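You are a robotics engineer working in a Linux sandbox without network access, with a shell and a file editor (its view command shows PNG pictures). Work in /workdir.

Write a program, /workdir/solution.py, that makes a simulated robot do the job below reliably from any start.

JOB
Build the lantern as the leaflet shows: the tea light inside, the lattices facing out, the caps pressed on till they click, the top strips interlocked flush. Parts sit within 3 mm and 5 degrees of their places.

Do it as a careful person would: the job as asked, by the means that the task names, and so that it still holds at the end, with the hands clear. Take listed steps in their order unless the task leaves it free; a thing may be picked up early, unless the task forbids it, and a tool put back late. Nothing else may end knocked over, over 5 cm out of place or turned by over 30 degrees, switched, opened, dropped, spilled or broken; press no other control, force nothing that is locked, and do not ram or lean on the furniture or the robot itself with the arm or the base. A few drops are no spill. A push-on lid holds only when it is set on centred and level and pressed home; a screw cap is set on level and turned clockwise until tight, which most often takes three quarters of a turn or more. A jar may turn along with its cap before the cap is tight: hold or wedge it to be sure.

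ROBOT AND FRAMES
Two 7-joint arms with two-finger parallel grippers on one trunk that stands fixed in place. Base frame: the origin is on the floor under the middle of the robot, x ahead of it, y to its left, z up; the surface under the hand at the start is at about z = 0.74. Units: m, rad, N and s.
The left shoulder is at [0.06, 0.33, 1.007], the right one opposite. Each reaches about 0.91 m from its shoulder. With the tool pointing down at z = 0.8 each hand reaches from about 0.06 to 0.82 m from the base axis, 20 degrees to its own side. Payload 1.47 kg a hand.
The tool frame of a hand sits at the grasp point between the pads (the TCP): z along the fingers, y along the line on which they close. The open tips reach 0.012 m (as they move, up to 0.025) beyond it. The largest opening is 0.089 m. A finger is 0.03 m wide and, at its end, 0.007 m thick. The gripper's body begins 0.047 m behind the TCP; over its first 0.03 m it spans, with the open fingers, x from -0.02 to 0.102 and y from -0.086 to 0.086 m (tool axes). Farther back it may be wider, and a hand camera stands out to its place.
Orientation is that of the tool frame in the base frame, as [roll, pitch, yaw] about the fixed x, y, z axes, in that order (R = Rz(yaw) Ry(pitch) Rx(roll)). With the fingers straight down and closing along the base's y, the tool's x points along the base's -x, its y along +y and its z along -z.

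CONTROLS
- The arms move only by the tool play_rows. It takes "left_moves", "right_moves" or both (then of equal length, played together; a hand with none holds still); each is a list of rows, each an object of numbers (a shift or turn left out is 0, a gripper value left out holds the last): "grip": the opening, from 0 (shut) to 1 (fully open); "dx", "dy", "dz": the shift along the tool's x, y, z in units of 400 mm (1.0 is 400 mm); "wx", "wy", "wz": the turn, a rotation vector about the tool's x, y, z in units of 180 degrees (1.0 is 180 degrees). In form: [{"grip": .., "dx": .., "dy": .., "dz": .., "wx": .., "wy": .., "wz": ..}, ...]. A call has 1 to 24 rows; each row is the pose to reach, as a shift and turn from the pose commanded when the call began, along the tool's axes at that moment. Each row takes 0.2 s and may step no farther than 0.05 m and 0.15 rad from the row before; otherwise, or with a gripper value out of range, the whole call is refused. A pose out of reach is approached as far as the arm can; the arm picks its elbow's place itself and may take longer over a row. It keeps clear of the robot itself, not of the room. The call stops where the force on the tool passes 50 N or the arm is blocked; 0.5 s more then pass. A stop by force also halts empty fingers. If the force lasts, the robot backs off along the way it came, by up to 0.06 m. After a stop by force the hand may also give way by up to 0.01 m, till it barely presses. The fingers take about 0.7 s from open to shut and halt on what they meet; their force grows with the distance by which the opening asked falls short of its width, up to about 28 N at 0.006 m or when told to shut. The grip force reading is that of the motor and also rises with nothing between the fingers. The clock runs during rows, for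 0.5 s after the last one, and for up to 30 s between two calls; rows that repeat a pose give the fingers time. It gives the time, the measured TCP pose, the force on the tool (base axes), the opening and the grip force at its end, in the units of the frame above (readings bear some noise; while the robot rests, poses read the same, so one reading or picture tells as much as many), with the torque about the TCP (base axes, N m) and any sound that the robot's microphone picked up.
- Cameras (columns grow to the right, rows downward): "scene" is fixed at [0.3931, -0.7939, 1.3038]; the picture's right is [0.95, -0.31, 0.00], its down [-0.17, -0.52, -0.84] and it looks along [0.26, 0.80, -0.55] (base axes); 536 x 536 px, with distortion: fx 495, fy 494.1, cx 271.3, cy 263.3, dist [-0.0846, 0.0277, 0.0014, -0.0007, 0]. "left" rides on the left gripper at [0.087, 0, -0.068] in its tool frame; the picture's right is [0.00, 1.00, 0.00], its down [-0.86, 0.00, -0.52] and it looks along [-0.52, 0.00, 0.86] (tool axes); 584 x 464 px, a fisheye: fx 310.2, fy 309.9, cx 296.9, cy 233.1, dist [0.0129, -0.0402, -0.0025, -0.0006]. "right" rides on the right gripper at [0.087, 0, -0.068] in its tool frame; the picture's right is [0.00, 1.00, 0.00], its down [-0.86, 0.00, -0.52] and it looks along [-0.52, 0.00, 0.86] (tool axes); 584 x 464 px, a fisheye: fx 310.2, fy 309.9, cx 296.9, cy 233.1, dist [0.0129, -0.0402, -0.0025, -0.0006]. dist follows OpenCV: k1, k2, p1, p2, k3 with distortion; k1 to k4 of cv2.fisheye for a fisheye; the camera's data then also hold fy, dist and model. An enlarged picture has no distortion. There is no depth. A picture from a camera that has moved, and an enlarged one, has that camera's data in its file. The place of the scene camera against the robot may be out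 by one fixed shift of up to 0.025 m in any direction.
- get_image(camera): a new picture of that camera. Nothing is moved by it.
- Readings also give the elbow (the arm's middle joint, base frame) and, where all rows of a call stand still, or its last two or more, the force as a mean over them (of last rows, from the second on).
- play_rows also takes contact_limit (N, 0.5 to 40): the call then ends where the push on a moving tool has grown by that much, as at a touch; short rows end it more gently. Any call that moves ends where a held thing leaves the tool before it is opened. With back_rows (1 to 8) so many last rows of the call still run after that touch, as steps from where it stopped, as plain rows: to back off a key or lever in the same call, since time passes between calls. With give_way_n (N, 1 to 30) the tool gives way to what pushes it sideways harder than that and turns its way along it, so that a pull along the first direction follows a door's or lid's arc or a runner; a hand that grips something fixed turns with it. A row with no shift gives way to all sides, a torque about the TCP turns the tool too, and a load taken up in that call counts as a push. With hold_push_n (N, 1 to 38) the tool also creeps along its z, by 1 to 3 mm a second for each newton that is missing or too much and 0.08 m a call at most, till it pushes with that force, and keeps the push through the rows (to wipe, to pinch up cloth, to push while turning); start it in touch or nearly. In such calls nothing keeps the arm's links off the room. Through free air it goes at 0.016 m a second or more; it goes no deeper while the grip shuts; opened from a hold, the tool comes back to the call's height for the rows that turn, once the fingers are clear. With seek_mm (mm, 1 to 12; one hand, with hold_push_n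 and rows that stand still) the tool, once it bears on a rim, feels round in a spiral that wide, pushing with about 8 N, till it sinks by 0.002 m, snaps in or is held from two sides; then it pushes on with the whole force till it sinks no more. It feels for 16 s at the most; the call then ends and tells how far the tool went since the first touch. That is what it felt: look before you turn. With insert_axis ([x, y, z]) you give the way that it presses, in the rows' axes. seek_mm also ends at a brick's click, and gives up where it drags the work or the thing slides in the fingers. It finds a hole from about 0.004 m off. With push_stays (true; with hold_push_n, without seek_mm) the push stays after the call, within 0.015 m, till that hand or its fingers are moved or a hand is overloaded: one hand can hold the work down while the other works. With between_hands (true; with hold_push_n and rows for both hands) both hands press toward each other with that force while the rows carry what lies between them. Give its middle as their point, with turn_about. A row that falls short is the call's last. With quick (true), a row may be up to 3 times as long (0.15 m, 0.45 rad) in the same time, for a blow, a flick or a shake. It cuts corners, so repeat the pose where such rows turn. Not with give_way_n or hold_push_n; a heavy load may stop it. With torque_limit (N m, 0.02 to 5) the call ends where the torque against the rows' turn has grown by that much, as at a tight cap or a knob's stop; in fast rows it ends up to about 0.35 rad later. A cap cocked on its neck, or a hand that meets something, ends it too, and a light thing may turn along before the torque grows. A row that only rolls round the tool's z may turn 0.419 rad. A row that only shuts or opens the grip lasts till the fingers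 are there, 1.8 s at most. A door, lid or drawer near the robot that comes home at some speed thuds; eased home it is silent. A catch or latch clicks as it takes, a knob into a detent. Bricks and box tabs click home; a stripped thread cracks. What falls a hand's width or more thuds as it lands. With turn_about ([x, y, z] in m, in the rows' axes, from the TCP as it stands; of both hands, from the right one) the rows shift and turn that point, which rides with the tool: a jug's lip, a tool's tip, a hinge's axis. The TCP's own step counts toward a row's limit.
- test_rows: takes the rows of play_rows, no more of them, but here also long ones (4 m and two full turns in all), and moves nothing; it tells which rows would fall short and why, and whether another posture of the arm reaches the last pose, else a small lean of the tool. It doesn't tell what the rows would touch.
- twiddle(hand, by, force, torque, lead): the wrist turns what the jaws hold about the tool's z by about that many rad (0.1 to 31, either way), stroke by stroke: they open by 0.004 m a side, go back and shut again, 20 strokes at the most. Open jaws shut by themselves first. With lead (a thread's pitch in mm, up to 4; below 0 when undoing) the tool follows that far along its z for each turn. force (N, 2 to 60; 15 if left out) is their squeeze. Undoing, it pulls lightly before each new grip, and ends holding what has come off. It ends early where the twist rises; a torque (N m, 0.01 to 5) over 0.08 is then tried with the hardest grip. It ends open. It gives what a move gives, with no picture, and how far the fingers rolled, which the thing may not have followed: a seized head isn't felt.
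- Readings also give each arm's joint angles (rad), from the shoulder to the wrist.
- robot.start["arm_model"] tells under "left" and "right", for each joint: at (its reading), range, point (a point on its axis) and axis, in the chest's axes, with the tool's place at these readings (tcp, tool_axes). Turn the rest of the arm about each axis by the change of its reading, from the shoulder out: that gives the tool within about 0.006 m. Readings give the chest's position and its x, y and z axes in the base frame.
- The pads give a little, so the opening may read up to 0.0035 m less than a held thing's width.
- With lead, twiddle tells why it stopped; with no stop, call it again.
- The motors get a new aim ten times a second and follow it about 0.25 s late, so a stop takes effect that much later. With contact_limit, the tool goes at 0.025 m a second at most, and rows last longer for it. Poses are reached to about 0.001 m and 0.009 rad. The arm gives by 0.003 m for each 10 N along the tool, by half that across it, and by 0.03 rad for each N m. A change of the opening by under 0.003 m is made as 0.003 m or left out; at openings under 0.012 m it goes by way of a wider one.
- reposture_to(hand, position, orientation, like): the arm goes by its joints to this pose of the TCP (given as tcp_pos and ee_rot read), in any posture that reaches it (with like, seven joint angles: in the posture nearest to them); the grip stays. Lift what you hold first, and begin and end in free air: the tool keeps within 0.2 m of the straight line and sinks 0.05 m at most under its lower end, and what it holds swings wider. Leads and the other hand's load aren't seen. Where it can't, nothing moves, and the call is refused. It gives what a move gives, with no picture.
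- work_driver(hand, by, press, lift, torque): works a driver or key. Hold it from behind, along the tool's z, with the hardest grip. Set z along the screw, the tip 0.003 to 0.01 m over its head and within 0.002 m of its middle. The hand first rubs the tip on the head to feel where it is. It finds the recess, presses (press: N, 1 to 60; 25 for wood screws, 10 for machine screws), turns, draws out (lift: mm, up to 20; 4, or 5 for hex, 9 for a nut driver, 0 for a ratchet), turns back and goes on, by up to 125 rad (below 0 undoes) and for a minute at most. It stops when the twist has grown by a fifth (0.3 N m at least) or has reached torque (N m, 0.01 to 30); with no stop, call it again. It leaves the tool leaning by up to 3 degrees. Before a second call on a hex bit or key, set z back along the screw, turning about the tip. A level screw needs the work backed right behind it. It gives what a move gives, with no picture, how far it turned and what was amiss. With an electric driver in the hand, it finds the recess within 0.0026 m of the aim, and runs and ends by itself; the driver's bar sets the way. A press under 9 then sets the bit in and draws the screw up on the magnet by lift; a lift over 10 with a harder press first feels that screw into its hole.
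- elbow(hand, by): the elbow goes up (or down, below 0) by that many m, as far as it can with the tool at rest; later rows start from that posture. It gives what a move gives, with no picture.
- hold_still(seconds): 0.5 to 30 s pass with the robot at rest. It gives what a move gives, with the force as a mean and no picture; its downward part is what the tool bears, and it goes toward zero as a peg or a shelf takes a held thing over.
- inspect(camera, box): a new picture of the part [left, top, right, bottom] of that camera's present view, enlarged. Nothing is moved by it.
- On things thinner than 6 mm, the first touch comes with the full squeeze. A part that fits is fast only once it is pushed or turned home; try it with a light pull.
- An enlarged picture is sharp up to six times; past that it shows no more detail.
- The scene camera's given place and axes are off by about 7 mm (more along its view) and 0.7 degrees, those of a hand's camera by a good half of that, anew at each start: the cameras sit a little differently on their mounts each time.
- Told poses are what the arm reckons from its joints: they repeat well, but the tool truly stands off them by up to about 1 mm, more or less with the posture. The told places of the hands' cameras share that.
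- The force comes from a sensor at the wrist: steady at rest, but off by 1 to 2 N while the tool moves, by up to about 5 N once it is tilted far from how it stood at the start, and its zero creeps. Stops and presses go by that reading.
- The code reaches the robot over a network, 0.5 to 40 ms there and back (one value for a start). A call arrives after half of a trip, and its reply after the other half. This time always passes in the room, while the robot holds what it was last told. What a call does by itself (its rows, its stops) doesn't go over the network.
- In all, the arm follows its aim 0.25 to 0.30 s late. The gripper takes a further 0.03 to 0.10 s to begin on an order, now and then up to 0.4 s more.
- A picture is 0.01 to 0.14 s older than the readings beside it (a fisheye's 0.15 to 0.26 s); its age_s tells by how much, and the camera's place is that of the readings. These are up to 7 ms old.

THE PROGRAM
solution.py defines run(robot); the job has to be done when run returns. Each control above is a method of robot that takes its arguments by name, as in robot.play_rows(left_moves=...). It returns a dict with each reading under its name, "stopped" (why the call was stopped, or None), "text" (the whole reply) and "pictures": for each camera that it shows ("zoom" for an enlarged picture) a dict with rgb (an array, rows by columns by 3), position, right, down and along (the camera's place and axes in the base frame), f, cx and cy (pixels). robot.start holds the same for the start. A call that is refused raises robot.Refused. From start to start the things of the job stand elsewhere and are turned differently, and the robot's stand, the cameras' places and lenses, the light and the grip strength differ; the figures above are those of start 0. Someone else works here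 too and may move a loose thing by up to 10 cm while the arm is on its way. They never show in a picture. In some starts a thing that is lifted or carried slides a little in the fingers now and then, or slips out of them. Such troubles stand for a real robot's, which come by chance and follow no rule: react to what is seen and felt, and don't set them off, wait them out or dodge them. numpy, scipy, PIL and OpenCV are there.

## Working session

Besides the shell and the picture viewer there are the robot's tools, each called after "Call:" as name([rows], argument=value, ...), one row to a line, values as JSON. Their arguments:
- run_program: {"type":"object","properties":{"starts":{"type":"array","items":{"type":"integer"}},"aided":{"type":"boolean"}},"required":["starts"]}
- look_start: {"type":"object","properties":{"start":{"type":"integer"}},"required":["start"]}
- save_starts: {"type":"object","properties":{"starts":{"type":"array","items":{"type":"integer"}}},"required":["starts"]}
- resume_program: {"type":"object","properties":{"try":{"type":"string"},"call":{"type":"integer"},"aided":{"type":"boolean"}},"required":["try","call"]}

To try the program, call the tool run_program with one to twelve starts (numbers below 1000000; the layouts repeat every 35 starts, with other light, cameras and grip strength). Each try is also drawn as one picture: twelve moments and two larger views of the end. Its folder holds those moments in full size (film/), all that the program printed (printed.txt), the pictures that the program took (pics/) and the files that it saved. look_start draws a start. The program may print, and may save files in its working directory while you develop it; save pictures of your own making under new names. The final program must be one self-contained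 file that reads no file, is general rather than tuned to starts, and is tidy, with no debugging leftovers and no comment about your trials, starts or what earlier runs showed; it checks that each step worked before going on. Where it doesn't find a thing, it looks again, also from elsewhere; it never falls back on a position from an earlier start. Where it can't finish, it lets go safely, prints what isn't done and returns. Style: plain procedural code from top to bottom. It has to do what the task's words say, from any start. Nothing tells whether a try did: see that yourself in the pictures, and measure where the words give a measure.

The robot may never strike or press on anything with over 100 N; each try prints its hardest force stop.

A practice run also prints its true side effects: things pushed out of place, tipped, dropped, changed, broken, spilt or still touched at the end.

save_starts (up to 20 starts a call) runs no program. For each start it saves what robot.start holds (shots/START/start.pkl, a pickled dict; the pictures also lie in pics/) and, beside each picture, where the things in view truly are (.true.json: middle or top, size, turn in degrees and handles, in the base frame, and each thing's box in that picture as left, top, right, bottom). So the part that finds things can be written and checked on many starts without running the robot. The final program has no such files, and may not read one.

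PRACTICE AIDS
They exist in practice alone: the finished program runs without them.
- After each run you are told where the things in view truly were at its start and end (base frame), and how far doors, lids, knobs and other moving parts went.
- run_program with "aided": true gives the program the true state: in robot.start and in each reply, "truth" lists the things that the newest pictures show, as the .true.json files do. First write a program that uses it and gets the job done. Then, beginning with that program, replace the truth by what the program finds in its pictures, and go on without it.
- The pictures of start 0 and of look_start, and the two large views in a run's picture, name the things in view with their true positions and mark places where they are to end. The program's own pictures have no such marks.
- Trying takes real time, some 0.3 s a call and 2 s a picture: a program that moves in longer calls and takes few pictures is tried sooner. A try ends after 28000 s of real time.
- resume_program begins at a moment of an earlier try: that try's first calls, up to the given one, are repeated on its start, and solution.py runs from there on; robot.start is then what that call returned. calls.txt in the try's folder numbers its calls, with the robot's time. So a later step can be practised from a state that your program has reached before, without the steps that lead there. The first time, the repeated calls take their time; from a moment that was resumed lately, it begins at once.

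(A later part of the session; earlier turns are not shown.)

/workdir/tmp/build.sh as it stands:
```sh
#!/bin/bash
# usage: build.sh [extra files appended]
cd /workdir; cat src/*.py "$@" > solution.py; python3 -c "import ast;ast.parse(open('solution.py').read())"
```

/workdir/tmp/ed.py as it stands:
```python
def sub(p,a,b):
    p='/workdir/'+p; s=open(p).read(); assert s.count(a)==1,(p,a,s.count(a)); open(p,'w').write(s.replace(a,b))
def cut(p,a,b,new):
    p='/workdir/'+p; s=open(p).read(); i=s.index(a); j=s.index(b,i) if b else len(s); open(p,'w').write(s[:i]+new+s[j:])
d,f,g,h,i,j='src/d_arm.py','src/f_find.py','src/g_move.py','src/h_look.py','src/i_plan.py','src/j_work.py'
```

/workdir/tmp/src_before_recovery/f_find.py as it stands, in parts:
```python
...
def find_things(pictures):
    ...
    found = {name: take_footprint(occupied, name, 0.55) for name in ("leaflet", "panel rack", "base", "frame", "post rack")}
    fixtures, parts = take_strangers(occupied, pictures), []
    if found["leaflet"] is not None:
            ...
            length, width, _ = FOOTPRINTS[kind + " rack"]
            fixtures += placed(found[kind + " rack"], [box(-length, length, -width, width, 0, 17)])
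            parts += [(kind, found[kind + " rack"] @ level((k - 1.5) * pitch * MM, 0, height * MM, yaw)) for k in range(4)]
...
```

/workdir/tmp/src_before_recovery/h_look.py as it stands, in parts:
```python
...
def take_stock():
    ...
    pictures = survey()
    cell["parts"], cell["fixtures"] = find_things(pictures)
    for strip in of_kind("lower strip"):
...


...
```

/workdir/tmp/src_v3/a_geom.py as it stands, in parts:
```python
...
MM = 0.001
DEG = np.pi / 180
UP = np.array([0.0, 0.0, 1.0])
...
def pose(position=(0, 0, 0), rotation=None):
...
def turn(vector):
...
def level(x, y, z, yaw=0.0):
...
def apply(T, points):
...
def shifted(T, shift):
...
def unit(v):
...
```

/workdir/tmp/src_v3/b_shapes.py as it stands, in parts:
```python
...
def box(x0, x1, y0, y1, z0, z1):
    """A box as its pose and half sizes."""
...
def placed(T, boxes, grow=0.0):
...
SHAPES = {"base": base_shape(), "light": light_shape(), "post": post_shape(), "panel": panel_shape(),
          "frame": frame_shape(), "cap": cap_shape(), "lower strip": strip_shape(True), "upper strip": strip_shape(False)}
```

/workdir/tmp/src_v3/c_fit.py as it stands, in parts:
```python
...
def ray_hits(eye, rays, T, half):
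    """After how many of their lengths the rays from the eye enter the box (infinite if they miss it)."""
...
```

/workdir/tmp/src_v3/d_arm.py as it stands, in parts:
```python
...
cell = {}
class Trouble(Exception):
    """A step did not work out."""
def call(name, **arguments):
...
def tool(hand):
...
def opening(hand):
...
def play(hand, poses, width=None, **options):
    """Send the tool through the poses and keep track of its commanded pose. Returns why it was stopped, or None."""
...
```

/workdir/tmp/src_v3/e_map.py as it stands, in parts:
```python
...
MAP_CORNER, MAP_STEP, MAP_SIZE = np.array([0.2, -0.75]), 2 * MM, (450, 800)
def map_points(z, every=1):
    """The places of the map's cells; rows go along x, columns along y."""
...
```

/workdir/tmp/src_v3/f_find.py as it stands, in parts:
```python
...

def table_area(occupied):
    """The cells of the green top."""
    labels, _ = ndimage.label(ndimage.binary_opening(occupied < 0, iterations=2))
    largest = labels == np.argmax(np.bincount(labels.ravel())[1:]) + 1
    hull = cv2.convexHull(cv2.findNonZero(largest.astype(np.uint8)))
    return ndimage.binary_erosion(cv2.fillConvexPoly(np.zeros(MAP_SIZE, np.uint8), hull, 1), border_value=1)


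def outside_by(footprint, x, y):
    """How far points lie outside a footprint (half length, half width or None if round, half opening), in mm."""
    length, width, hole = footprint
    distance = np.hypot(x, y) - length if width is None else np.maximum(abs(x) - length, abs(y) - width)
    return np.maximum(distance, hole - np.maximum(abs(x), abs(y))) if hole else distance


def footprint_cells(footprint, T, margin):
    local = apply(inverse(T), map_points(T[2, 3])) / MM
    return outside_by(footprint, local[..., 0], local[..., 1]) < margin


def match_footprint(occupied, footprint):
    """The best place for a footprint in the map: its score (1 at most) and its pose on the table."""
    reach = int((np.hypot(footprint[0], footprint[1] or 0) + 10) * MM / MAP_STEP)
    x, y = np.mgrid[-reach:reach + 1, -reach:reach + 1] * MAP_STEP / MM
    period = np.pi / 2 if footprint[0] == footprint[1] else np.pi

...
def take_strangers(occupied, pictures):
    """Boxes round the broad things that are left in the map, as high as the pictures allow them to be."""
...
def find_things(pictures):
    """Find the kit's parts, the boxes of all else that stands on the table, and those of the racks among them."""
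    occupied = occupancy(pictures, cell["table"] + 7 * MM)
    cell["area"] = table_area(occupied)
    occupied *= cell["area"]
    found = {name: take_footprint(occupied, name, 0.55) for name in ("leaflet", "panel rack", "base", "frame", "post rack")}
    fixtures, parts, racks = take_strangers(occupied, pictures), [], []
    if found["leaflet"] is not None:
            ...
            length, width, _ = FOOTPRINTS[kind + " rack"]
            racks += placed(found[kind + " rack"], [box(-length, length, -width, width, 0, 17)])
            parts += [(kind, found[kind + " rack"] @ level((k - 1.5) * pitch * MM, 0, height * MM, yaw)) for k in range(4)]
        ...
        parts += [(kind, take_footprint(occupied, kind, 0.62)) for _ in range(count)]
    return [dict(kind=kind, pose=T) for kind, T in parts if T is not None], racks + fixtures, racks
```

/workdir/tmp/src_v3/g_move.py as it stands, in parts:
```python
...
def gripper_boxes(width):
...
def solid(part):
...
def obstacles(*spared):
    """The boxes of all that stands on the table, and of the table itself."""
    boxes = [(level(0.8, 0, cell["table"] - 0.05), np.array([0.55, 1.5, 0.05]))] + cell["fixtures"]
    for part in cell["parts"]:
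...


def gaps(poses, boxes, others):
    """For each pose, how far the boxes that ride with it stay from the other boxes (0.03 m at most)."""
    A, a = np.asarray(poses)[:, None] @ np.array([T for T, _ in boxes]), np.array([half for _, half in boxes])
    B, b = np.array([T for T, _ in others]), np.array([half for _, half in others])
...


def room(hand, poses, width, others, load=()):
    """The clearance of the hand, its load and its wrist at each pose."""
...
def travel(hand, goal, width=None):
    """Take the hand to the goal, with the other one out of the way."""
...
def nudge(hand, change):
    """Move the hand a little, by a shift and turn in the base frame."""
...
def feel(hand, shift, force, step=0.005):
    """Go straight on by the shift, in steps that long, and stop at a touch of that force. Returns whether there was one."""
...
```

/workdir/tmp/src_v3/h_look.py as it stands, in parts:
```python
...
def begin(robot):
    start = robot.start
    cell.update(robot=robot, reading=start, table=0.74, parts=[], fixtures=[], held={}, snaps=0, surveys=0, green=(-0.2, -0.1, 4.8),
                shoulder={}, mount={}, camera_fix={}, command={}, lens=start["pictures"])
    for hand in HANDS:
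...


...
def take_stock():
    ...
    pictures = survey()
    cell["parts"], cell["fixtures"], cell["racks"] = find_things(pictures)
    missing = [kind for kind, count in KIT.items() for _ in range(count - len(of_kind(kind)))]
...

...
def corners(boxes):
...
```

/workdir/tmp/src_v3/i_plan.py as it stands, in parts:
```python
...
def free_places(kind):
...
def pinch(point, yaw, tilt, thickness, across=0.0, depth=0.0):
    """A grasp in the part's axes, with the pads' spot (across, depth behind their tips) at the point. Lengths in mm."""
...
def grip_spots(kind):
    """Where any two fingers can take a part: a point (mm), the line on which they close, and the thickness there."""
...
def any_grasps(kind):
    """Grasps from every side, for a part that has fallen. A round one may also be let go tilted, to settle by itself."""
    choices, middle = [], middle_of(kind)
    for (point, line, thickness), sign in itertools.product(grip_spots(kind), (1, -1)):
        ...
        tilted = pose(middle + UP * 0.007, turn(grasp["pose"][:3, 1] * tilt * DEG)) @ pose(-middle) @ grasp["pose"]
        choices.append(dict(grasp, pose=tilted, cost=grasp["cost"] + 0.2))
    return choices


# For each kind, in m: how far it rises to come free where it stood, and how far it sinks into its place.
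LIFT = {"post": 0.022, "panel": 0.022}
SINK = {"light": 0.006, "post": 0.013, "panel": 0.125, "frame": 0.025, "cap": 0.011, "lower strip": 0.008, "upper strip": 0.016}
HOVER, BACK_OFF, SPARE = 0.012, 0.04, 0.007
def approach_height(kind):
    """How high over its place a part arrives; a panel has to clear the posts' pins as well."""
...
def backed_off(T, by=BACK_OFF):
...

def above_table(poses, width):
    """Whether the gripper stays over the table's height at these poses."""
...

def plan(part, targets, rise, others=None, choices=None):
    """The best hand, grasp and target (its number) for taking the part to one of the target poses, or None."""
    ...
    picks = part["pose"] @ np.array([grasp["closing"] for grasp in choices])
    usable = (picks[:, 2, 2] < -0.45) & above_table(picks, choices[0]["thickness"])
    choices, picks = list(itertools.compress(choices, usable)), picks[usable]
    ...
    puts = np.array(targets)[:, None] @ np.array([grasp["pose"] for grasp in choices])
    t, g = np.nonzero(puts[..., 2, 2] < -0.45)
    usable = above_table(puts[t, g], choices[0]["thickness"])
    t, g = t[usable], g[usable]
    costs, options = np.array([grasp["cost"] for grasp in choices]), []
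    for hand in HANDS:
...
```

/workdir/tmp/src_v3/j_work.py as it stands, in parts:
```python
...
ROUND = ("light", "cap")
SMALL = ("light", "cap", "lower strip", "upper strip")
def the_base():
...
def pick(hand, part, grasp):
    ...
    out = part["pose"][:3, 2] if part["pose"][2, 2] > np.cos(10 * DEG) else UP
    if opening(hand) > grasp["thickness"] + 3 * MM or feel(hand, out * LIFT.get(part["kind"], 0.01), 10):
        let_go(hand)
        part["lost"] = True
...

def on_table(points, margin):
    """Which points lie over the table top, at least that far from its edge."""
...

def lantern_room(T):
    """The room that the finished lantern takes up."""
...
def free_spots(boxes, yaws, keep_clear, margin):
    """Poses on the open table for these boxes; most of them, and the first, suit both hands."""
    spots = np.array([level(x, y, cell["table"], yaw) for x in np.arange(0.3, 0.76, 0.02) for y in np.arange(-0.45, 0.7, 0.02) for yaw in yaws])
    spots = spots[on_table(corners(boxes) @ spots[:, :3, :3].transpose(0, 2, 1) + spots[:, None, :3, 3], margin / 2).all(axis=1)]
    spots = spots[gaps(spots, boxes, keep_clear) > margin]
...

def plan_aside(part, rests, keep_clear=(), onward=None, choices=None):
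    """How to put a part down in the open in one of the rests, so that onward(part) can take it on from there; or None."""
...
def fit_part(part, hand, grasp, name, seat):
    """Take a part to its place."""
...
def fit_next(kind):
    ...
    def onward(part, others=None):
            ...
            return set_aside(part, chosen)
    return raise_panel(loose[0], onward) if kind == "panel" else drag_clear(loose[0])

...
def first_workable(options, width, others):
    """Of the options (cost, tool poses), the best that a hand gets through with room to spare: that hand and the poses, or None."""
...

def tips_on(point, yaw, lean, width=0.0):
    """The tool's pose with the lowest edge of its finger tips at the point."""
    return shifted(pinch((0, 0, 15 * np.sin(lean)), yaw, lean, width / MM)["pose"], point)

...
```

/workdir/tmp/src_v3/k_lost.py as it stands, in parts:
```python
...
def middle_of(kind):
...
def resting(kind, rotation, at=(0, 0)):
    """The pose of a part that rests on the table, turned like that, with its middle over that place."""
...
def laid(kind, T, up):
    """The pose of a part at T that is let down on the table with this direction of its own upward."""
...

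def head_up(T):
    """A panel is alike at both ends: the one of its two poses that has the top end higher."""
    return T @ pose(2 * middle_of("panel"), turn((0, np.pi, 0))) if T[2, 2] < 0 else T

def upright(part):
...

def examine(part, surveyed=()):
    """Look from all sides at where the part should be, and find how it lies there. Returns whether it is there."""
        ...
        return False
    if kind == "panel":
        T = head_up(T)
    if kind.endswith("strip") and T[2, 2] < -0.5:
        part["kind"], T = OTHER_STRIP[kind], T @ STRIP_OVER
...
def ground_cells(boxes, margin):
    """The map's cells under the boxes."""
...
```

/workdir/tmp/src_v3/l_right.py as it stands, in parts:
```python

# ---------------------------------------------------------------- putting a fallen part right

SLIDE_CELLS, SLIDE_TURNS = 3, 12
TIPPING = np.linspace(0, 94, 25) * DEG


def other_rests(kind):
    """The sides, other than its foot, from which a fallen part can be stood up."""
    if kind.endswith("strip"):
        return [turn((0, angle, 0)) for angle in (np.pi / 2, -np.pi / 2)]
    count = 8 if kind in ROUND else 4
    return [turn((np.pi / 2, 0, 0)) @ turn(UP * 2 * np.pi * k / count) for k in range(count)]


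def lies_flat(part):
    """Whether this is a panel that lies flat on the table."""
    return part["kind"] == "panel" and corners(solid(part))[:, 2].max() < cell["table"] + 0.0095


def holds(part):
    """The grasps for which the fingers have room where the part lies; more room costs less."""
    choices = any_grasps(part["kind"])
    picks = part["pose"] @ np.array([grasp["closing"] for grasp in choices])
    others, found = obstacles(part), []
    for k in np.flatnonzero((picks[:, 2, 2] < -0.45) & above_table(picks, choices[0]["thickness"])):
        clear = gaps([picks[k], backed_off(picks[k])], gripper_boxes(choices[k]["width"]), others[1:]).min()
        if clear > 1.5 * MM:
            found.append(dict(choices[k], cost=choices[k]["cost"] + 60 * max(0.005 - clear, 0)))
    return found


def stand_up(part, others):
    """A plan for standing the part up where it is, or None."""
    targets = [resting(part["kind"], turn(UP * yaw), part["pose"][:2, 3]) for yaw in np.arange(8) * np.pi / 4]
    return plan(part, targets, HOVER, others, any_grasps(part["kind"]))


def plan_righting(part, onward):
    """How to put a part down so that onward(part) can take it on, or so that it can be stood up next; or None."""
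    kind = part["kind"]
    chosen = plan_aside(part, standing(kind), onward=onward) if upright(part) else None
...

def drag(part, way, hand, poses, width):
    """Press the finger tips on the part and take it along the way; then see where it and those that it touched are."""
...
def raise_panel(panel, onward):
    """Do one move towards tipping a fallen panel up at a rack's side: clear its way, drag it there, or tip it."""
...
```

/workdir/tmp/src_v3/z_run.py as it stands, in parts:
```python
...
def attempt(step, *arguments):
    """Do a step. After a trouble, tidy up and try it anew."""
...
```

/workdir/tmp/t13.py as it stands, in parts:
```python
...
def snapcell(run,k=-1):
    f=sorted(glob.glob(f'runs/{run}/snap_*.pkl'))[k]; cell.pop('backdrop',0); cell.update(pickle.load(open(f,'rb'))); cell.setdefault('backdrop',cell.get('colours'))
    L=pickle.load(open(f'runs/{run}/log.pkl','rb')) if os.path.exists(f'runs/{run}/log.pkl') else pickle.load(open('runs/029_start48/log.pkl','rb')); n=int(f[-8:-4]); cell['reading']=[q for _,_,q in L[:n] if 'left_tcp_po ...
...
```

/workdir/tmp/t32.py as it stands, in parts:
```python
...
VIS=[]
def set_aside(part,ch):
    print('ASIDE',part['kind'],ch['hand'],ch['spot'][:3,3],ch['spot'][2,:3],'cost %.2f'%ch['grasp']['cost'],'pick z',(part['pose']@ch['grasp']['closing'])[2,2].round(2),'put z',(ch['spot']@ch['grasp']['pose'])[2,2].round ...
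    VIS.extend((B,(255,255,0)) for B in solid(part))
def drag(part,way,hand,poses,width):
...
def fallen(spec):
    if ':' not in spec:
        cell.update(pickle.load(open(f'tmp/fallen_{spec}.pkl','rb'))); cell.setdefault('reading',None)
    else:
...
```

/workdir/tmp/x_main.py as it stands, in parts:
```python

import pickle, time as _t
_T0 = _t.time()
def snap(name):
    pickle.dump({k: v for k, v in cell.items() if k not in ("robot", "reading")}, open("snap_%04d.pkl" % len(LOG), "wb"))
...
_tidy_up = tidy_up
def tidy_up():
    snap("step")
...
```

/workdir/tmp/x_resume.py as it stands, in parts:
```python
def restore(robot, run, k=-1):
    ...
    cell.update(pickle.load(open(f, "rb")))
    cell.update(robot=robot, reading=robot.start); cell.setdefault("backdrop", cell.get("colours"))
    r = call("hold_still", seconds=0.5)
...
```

View /workdir/tmp/m.png

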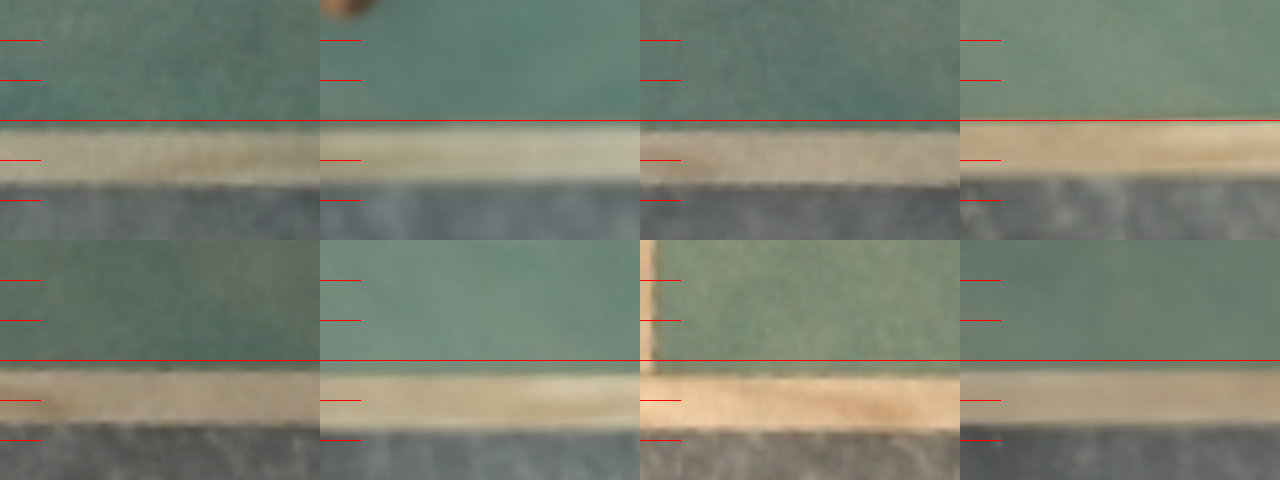

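```bash
cd /workdir && cat > tmp/e.py <<'EOF'
exec(open('/workdir/tmp/ed.py').read())
k,l,z='src/k_lost.py','src/l_right.py','src/z_run.py'
cut(f,'def table_area(occupied):','def outside_by','''def table_area(occupied):
    """The cells of the green top."""
    labels, _ = ndimage.label(ndimage.binary_opening(occupied < 0, iterations=2))
    largest = labels == np.argmax(np.bincount(labels.ravel())[1:]) + 1
    hull = cv2.convexHull(cv2.findNonZero(largest.astype(np.uint8)))
    return ndimage.binary_erosion(cv2.fillConvexPoly(np.zeros(MAP_SIZE, np.uint8), hull, 1), border_value=1)


def note_table(area):
    """Keep the green top's cells, how far each is from its edge, and the table's box, which takes in the wooden border."""
    middle, size, angle = cv2.minAreaRect(map_points(0)[area][:, :2].astype(np.float32))
    cell.update(area=area, inland=ndimage.distance_transform_edt(np.pad(area, 1))[1:-1, 1:-1] * MAP_STEP,
                top=(level(*middle, cell["table"] - 0.05, angle * DEG), np.r_[np.array(size) / 2 + 0.019, 0.05]))


def map_cells(points):
    return np.clip(np.round((points[..., :2] - MAP_CORNER) / MAP_STEP).astype(int), 0, np.array(MAP_SIZE) - 1)


def on_table(points, margin):
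    """Which points lie over the green top, at least that far from its edge."""
    return cell["inland"][tuple(np.moveaxis(map_cells(points), -1, 0))] > margin


''')
sub(f,'''    """Find the kit's parts, the boxes of all else that stands on the table, and those of the racks among them."""''','''    """Find the kit's parts, and the boxes of all else that stands on the table."""''')
sub(f,'cell["area"] = table_area(occupied)','note_table(table_area(occupied))')
sub(f,'fixtures, parts, racks = take_strangers(occupied, pictures), [], []','fixtures, parts = take_strangers(occupied, pictures), []')
sub(f,'racks += placed(','fixtures += placed(')
sub(f,', racks + fixtures, racks',', fixtures')
sub(h,'cell["parts"], cell["fixtures"], cell["racks"] =','cell["parts"], cell["fixtures"] =')
sub(h,'''command={}, lens=start["pictures"])''','''command={}, lens=start["pictures"], top=box(250, 1350, -1500, 1500, 640, 740))''')
sub(g,'boxes = [(level(0.8, 0, cell["table"] - 0.05), np.array([0.55, 1.5, 0.05]))] + cell["fixtures"]','boxes = [cell["top"]] + cell["fixtures"]')
sub(g,'''    A, a = np.asarray(poses)[:, None]''','''    if len(poses) > 400:
        return np.concatenate([gaps(poses[k:k + 400], boxes, others) for k in range(0, len(poses), 400)])
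    A, a = np.asarray(poses)[:, None]''')
cut(j,'def on_table(points, margin):','def lantern_room','')
cut(i,'def above_table(poses, width):','def plan(','''def workable(poses, width):
    """Whether the fingers point downward at these poses, and the gripper stays above the table unless it is beyond its edge."""
    middles, halves = np.array([(T[:3, 3], half) for T, half in gripper_boxes(width)]).transpose(1, 2, 0)
    lowest = (poses[:, 2, :3] @ middles - abs(poses[:, 2, :3]) @ halves).min(axis=1) + poses[:, 2, 3]
    return (poses[:, 2, 2] < -0.45) & ((lowest > cell["table"] + 1.5 * MM) | ~on_table(poses[:, :3, 3], 0))


''')
sub(i,'usable = (picks[:, 2, 2] < -0.45) & above_table(picks, choices[0]["thickness"])','usable = workable(picks, choices[0]["thickness"])')
sub(i,'''    t, g = np.nonzero(puts[..., 2, 2] < -0.45)
    usable = above_table(puts[t, g], choices[0]["thickness"])
    t, g = t[usable], g[usable]
''','''    t, g = np.nonzero([workable(put, choices[0]["thickness"]) for put in puts])
''')
sub(i,'''    """Grasps from every side, for a part that has fallen. A round one may also be let go tilted, to settle by itself."""''',
'''    """Grasps from every side, for a part that has fallen. A round one may also be let go tilted, to settle by itself.
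    A panel's free edge may also be taken aslant, with the fingers open wide; it lines up with them as it is lifted."""''')
sub(i,'''        choices.append(dict(grasp, pose=tilted, cost=grasp["cost"] + 0.2))
''','''        choices.append(dict(grasp, pose=tilted, cost=grasp["cost"] + 0.2))
    for grasp, roll in itertools.product(choices * (kind == "panel"), (-28, 28)):
        closing = grasp["pose"] @ pose(UP * 0.015, turn((roll * DEG, 0, 0))) @ pose(-UP * 0.015)
        if grasp["cost"] < 0.35 and gaps([closing, backed_off(closing, 0.02)], gripper_boxes(0.05), SHAPES[kind]["boxes"]).min() > 4 * MM:
            choices.append(dict(grasp, closing=closing, width=0.05, cost=grasp["cost"] + 1))
''')
sub(k,'''def head_up(T):
    """A panel is alike at both ends: the one of its two poses that has the top end higher."""
    return T @ pose(2 * middle_of("panel"), turn((0, np.pi, 0))) if T[2, 2] < 0 else T''','''def head_up(kind, T):
    """A panel is alike at both ends: of its two poses, the one that has the top end higher."""
    return T @ pose(2 * middle_of(kind), turn((0, np.pi, 0))) if kind == "panel" and T[2, 2] < 0 else T''')
sub(k,'''    if kind == "panel":
        T = head_up(T)
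''','''    T = head_up(kind, T)
''')
cut(j,'def plan_aside(','def set_aside','''def yaws_for(kind, rest):
    return np.arange(1 if kind in ROUND and rest[2, 2] > 0.9 else 8) * np.pi / 4


def plan_aside(part, rests, keep_clear=(), onward=None, choices=None):
    """How to put a part down in the open in one of the rests, so that onward(part) can take it on from there; or None."""
    kind, others = part["kind"], obstacles(part)
    rests = [shifted(resting(kind, rotation), -UP * cell["table"]) for rotation in rests]
    for margin in (0.026, 0.008):
        options, dead_ends = [], 0
        busy = others[1:] + placed(np.eye(4), list(keep_clear) + lantern_room(the_base()["pose"]), margin)
        for spot in free_spots(placed(rests[0], SHAPES[kind]["boxes"]), yaws_for(kind, rests[0]), busy, margin):
            first = plan(part, spot @ rests, HOVER, others, choices)
            target = first and spot @ rests[first["target"]]
            then = first and (onward(dict(part, pose=head_up(kind, target)), others) if onward else dict(score=0))
            if then:
                options.append(dict(first, score=first["score"] + then["score"], spot=target))
            dead_ends += bool(first and not then)
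            if len(options) == 8 or dead_ends == 40:
                break
        if options:
            return max(options, key=lambda option: option["score"])
    return None


def standing(kind):
    """The turns of an upright part among which the hand may choose as it puts it down; a panel stands on either end."""
    count = 12 if kind in ROUND else 4 if kind in ("post", "frame") else 2
    turns = [turn(UP * 2 * np.pi * k / count) for k in range(count)]
    return turns + [R @ turn((0, np.pi, 0)) for R in turns if kind == "panel"]


''')
sub(j,'''    if opening(hand) > grasp["thickness"] + 3 * MM or feel(hand, out * LIFT.get(part["kind"], 0.01), 10):
''','''    trailing = max(cell["table"] - corners(solid(part))[:, 2].min(), 0)
    if feel(hand, out * (LIFT.get(part["kind"], 0.01) + trailing), 10) or opening(hand) > grasp["thickness"] + 3 * MM:
''')
sub(j,'''    return raise_panel(loose[0], onward) if kind == "panel" else drag_clear(loose[0])''','''    return drag_to_edge(loose[0]) if kind == "panel" else drag_clear(loose[0])''')
open('/workdir/'+l,'w').write('''

# ---------------------------------------------------------------- putting a fallen part right

SLIDE_CELLS = 2


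def other_rests(kind):
    """The sides, other than its foot, from which a fallen part can be stood up."""
    if kind.endswith("strip"):
        return [turn((0, angle, 0)) for angle in (np.pi / 2, -np.pi / 2)]
    count = 8 if kind in ROUND else 4
    rests = [turn((np.pi / 2, 0, 0)) @ turn(UP * 2 * np.pi * k / count) for k in range(count)]
    return rests[1::2] if kind == "panel" else rests


def holds(part):
    """The grasps for which the fingers have room where the part lies; more room costs less."""
    choices = any_grasps(part["kind"])
    picks = part["pose"] @ np.array([grasp["closing"] for grasp in choices])
    others, found = obstacles(part), []
    for k in np.flatnonzero(workable(picks, choices[0]["thickness"])):
        clear = gaps([picks[k], backed_off(picks[k])], gripper_boxes(choices[k]["width"]), others[1:]).min()
        if clear > 1.5 * MM:
            found.append(dict(choices[k], cost=choices[k]["cost"] + 60 * max(0.005 - clear, 0)))
    return found


def stand_up(part, others):
    """A plan for standing the part up where it is, or None."""
    kind = part["kind"]
    targets = [resting(kind, turn(UP * yaw) @ rest, part["pose"][:2, 3]) for rest in standing(kind) for yaw in yaws_for(kind, rest)[:4]]
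    return plan(part, targets, HOVER, others, any_grasps(kind))


def plan_righting(part, onward):
    """How to put a part down so that onward(part) can take it on, or so that it can be stood up next; or None."""
    kind = part["kind"]
    chosen = plan_aside(part, standing(kind), onward=onward) if upright(part) else None
    choices = [] if chosen else holds(part)
    if choices:
        chosen = plan_aside(part, standing(kind), onward=onward, choices=choices)
    if choices and not chosen and not near_rest(part, other_rests(kind)):
        chosen = plan_aside(part, other_rests(kind), onward=stand_up, choices=choices)
    return chosen


def near_rest(part, rests):
    """Whether the part lies in one of the rests, and could be stood up from there."""
    return max(rest[2] @ part["pose"][2, :3] for rest in rests) > 0.9 and stand_up(part, obstacles(part)) is not None


def slide_cell(kind, T):
    """The cell of the search below that stands for the pose T."""
    return tuple(map_cells(apply(T, middle_of(kind))) // SLIDE_CELLS)


def slide_search(kind, start, firm, movable=()):
    """The cheapest ways for sliding a part from the start to every place, keeping off the firm boxes and, where that is
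    no great detour, off the movable ones. Returns each cell's cost (as a length) and the cell before it."""
    tall = [B for B in firm if corners([B])[:, 2].max() > cell["table"] + 0.03]
    burden = 1.0 * ground_cells(firm, 0) + 3.0 * ground_cells(tall, 0) + 0.02 * ground_cells(movable, 0.002)
    burden += 0.01 * ground_cells(firm, 0.008) + 0.002 * ground_cells(tall, 0.03) + 0.002 * ~cell["area"]
    reach = 55
    there = shifted(start, np.r_[MAP_CORNER + reach * MAP_STEP, 0] - apply(start, middle_of(kind)))
    footprint = ground_cells(placed(there, SHAPES[kind]["boxes"]), -0.001)[:2 * reach + 1, :2 * reach + 1]
    prices = 1 + 0.5 * cv2.filter2D(burden, -1, footprint.astype(float)) + 5000 * (cell["inland"] == 0)
    prices = SLIDE_CELLS * MAP_STEP * prices[::SLIDE_CELLS, ::SLIDE_CELLS]
    cells, steps = np.arange(prices.size).reshape(prices.shape), [(1, 0), (0, 1), (1, 1), (1, -1)]
    ends = np.array([np.roll(cells, step, (0, 1)).ravel() for step in steps])
    lengths = np.linalg.norm(steps, axis=1)[:, None] * (prices.ravel() + prices.ravel()[ends]) / 2
    graph = sparse.csr_matrix((lengths.ravel(), (np.tile(cells.ravel(), len(steps)), ends.ravel())))
    costs, before = csgraph.dijkstra(graph, False, cells[slide_cell(kind, start)], return_predecessors=True)
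    return costs.reshape(prices.shape), before


def slide_way(kind, start, goal, costs, before):
    """The shifts, in small steps, that take a part from the start to the goal."""
    chain = [np.ravel_multi_index(slide_cell(kind, goal), costs.shape)]
    while before[chain[-1]] >= 0:
        chain.append(before[chain[-1]])
    stops = np.transpose(np.unravel_index(chain[::-1], costs.shape)) * SLIDE_CELLS * MAP_STEP
    stops = np.array([(0, 0), *ndimage.gaussian_filter1d(stops - stops[0], 2, axis=0, mode="nearest")[2:-2:2], (goal - start)[:2, 3]])
    return np.c_[stops, np.zeros(len(stops))]


def press_spots(part):
    """Where the finger tips may press on a part to drag it, with their costs. A propped panel is best taken low, so that
    its prop stays; a steep one can only be taken by its top."""
    kind, T = part["kind"], part["pose"]
    if kind == "frame":
        return [(0, apply(T, point * MM)) for point, _, _ in grip_spots(kind)]
    middle = apply(T, middle_of(kind))
    if kind != "panel" or abs(T[2, 1]) > np.cos(2 * DEG):
        return [(0, middle)]
    downhill = unit(T[:3, 1] * T[2, 1] - UP)
    if abs(T[2, 1]) < np.cos(25 * DEG):
        return [(0, apply(T, 0.95 * np.sign(T[2, :3]) * (abs(T[2, :3]) > 0.2) * (0.0485, 0, 0.062) + middle_of(kind)))]
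    return [(0.2, middle), (0, middle + 0.025 * downhill)]


def plan_drag(part, way):
    """The longest stretch of the way along which a hand can drag the part: that stretch, the hand and its poses; or None."""
    for count in (60, 36, 24, 14, 8, 4):
        options = []
        for (cost, spot), lean, yaw in itertools.product(press_spots(part), (0.0, 0.3, 0.6), np.arange(12) * np.pi / 6):
            top = spot[2] + 0.2 - min(ray_hits(spot + UP * 0.2, -UP, *B) for B in solid(part))
            if np.isfinite(top) and on_table(spot + way[:count], 0).all():
                options.append((cost + lean, np.array([shifted(tips_on(np.r_[spot[:2], top], yaw, lean), shift) for shift in way[:count]])))
        found = first_workable(options, 0, obstacles(part)[1:])
        if found:
            return (way[:count], *found)
    return None


def drag(part, way, hand, poses):
    """Press the finger tips on the part and take it along the way; then see where it and those that it touched are."""
    print("drag", part["kind"], hand, len(way), apply(part["pose"], middle_of(part["kind"]))[:2].round(3).tolist(), way[-1].round(3).tolist(), poses[0][2, 2])
    touched = [other for other in cell["parts"] if other is not part and other["kind"] in SMALL + ("frame",) and "seat" not in other
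               and gaps([shifted(part["pose"], shift) for shift in way], SHAPES[part["kind"]]["boxes"], solid(other)).min() < 0.003]
    travel(hand, shifted(poses[0], UP * 0.03), 0)
    if feel(hand, -UP * 0.04, 3, 0.003):
        start = tool(hand)
        for first in range(0, len(way), 6):
            rows = [shifted(start, shift + UP * (cell["command"][hand] - start)[2, 3]) for shift in way[first:first + 6]]
            if play(hand, rows, hold_push_n=8):
                break
        part["pose"] = shifted(part["pose"], (tool(hand) - start)[:3, 3] * (1, 1, 0))
    nudge(hand, pose(UP * BACK_OFF))
    for moved in [part] + touched:
        examine(moved)


def drag_clear(part):
    """Drag the part to where it has more room."""
    kind, start, others = part["kind"], part["pose"], obstacles(part)[1:]
    search = slide_search(kind, start, others)
    lying = shifted(start, -np.r_[apply(start, middle_of(kind))[:2], corners(solid(part))[:, 2].min()])
    for margin in (0.026, 0.008):
        goals = free_spots(placed(lying, SHAPES[kind]["boxes"]), [0], others, margin) @ lying
        costs = [search[0][slide_cell(kind, goal)] + 0.1 * k / len(goals) for k, goal in enumerate(goals)]
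        for k in [k for k in np.argsort(costs) if np.linalg.norm((goals[k] - start)[:2, 3]) > 0.025][:5]:
            found = plan_drag(part, slide_way(kind, start, goals[k], *search))
            if found:
                return drag(part, *found)
    raise Trouble("the fingers get no hold of the %s" % kind)


def drag_to_edge(panel):
    """Do one move towards sliding a fallen panel part way over the table's edge, where it can be taken by its faces:
    clear its way, or drag it."""
    flat, boxes = laid("panel", panel["pose"], np.array([0, np.copysign(1, panel["pose"][2, 1]), 0])), SHAPES["panel"]["boxes"]
    propped = panel["pose"][2, 3] + panel["pose"][2, :3] @ middle_of("panel") > cell["table"] + 0.006
    movable = [part for part in cell["parts"] if part["kind"] in SMALL + ("frame",) and "seat" not in part
               and (not propped or gaps([flat], boxes, solid(part))[0] > 0)]
    others, middle, tries = obstacles(panel, *movable), apply(flat, middle_of("panel")), 0
    search = slide_search("panel", flat, others[1:], [B for part in movable for B in solid(part)])
    rim = map_points(middle[2])[(cell["inland"] > 0.003) & (cell["inland"] < 0.005) & (np.indices(MAP_SIZE).sum(axis=0) % 10 == 0)]
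    goals = [shifted(flat, point - middle) for point in rim if point[0] < 0.7 and np.linalg.norm(point - middle) > 0.012]
    for goal in sorted(goals, key=lambda goal: search[0][slide_cell("panel", goal)]):
        chosen = gaps([goal], boxes, others[1:])[0] > 0.004 and stand_up(dict(panel, pose=goal), others)
        if not chosen:
            continue
        way = slide_way("panel", flat, goal, *search)
        needed = [B for shift in [*way[::3], way[-1]] for B in placed(shifted(flat, shift), boxes)]
        blocking = [part for part in movable if gaps([np.eye(4)], solid(part), needed)[0] < 0.002]
        if blocking:
            chosen = plan_aside(blocking[0], standing(blocking[0]["kind"]), placed(np.eye(4), needed, 0.015))
            if chosen:
                return set_aside(blocking[0], chosen)
        found = plan_drag(panel, way)
        if found:
            return drag(panel, *found)
        tries += 1
        if tries == 12:
            break
    return drag_clear(panel)
''')
sub(j,'''def tips_on(point, yaw, lean, width=0.0):
    """The tool's pose with the lowest edge of its finger tips at the point."""
    return shifted(pinch((0, 0, 15 * np.sin(lean)), yaw, lean, width / MM)["pose"], point)''','''def tips_on(point, yaw, lean):
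    """The tool's pose with the lowest edge of its shut finger tips at the point."""
    return shifted(pinch((0, 0, 15 * np.sin(lean)), yaw, lean, 0)["pose"], point)''')
EOF
python3 tmp/e.py && python3 - <<'EOF'
s=open('/workdir/tmp/t13.py').read()
s=s.replace("cell.setdefault('backdrop',cell.get('colours'))","cell.setdefault('backdrop',cell.get('colours')); 'area' in cell and note_table(cell['area'])")
open('/workdir/tmp/t13.py','w').write(s)
s=open('/workdir/tmp/x_resume.py').read()
s=s.replace('cell.setdefault("backdrop", cell.get("colours"))','cell.setdefault("backdrop", cell.get("colours")); note_table(cell["area"])')
open('/workdir/tmp/x_resume.py','w').write(s)
s=open('/workdir/tmp/t32.py').read()
a=s.index('def drag('); b=s.index('def examine')
s=s[:a]+'''def drag(part,way,hand,poses):
    T=shifted(part['pose'],way[-1]); print('DRAG',hand,len(way),apply(T,middle_of(part['kind']))[:2],'lean',poses[0][2,2].round(2))
    for M in way[::6]: VIS.extend((B,(120,60,60)) for B in placed(shifted(part['pose'],M),SHAPES[part['kind']]['boxes']))
    if part['kind']=='panel':
        F=laid('panel',T,np.array([0,np.copysign(1,T[2,1]),0]))
        if gaps([F],SHAPES['panel']['boxes'],obstacles(part)[1:])[0]>-0.003: T=F
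    part['pose']=T
'''+s[b:]
s=s.replace("part['pose']=ch['spot']\n","VIS.extend((B,(0,255,255)) for B in placed(part['pose']@ch['grasp']['closing'],gripper_boxes(ch['grasp']['width'])) if part is PART); part['pose']=head_up(part['kind'],ch['spot'])\n")
s=s.replace("cell.setdefault('reading',None)","cell.setdefault('reading',None); note_table(cell['area'])")
open('/workdir/tmp/t32.py','w').write(s)
EOF
grep -n "wrist\[..., 0\]" src/d_arm.py; timeout 560 python3 tmp/t32.py 029_start48:204 029_start42:371 029_start40:279
```

```text
70:                   (roll_room - 0.75) / 0.5, (wrist[..., 0] - 0.17) / 0.06], axis=0)
== 029_start48:204 panel [ 0.02 -0.98  0.19]
DIRECT left -0.0 
DIRECT left -0.0 
ASIDE frame left [0.46 0.49 0.74] [0. 0. 1.] cost -0.00 pick z -1.0 put z -1.0
DRAG left 33 [0.68 0.63] lean -1.0
   t 8.4
ASIDE panel left [0.38 0.01 0.74] [0. 0. 1.] cost 1.27 pick z -0.47 put z -0.77
DIRECT left -0.0 fallen
== 029_start42:371 panel [-0.  1.  0.]
DRAG left 9 [0.41 0.46] lean -1.0
ASIDE panel left [ 0.42 -0.05  0.86] [-0.  0. -1.] cost 1.33 pick z -0.47 put z -0.64
DIRECT left -0.0 fallen
== 029_start40:279 panel [-0.06  0.98  0.2 ]
DIRECT left -0.0 
   t 15.4
ASIDE upper strip right [0.44 0.21 0.74] [0. 0. 1.] cost 0.00 pick z -1.0 put z -1.0
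   t 16.5
ASIDE upper strip right [0.44 0.35 0.74] [0. 0. 1.] cost 0.52 pick z -0.87 put z -0.87
   t 14.8
ASIDE lower strip left [0.72 0.13 0.74] [0. 0. 1.] cost 0.52 pick z -0.87 put z -0.87
   t 14.3
ASIDE cap left [ 0.44 -0.05  0.74] [0. 0. 1.] cost -0.00 pick z -1.0 put z -1.0
   t 14.3
DRAG right 46 [ 0.41 -0.24] lean -1.0
   t 12.6
ASIDE panel right [ 0.42 -0.19  0.74] [0. 0. 1.] cost 1.20 pick z -0.47 put z -0.98
DIRECT left -0.0 fallen
```

View /workdir/tmp/m.png

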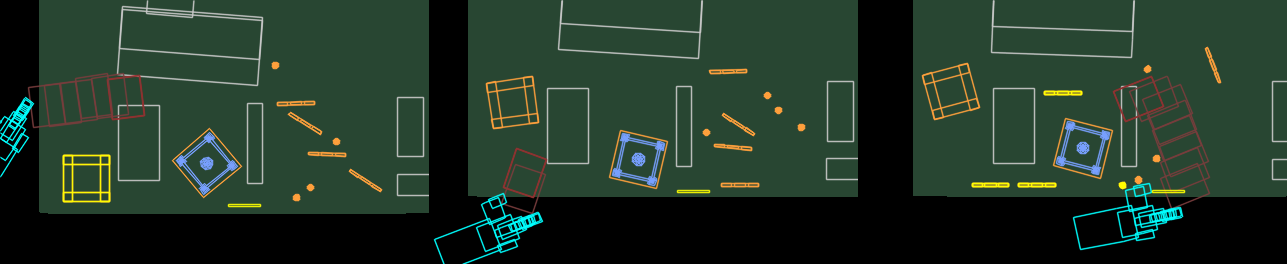

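```bash
cd /workdir && cat > tmp/e.py <<'EOF'
exec(open('/workdir/tmp/ed.py').read())
sub(j,'''    """Poses on the open table for these boxes; most of them, and the first, suit both hands."""
''','''    """Poses on the open table for these boxes, the farther from its edge the taller they are; most, and the first, suit both hands."""
    inland = margin * (0.5 + 20 * corners(boxes)[:, 2].max())
''')
sub(j,'+ spots[:, None, :3, 3], margin / 2).all(axis=1)]','+ spots[:, None, :3, 3], inland).all(axis=1)]')
EOF
python3 tmp/e.py; cat > tmp/x_one.py <<'EOF'

def recover_one(robot, run, k, kind="panel", steps=8):
    restore(robot, run, k)
    P = [p for p in cell["parts"] if p.get("lost") is False and "seat" not in p and p["kind"] == kind][0]
    free = free_places(kind)
    def onward(part, others=None):
        return plan(part, [the_base()["pose"] @ seat for _, seat in free], approach_height(kind), others)
    def step():
        chosen = onward(P)
        if chosen: return fit_part(P, chosen["hand"], chosen["grasp"], *free[chosen["target"]])
        chosen = plan_righting(P, onward)
        if chosen: return set_aside(P, chosen)
        drag_to_edge(P) if kind == "panel" else drag_clear(P)
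    try:
        for _ in range(steps):
            if "seat" not in P: attempt(step)
    except Trouble as t: say(t)
    say("seated" if "seat" in P else "not seated")
_check_hold = check_hold
_set_opening = set_opening
def set_opening(hand, width):
    slanted = tool(hand)[2, 2] > -0.55
    if slanted: call("get_image", camera=hand)
    _set_opening(hand, width)
    if slanted: call("get_image", camera=hand); call("get_image", camera="scene")
EOF
cat > tmp/e1.py <<'EOF'
def run(robot): recover_one(robot, "029_start48", 204)
EOF
bash tmp/build.sh tmp/x_main.py tmp/x_resume.py tmp/x_one.py tmp/e1.py tmp/x_trace.py tmp/x_log.py
```

```text
(no output)
```

Call:
resume_program(try="029_start48", call=204)

```text
start 48: the program ran to its end; ended at 661 s after 93 calls; force stops 1, the hardest at 50 N; side effects: none; picture: runs/030_start48/film.png
truly, at the start (base frame, m): 
truly, at the end (base frame, m): 
93 ! seated
```

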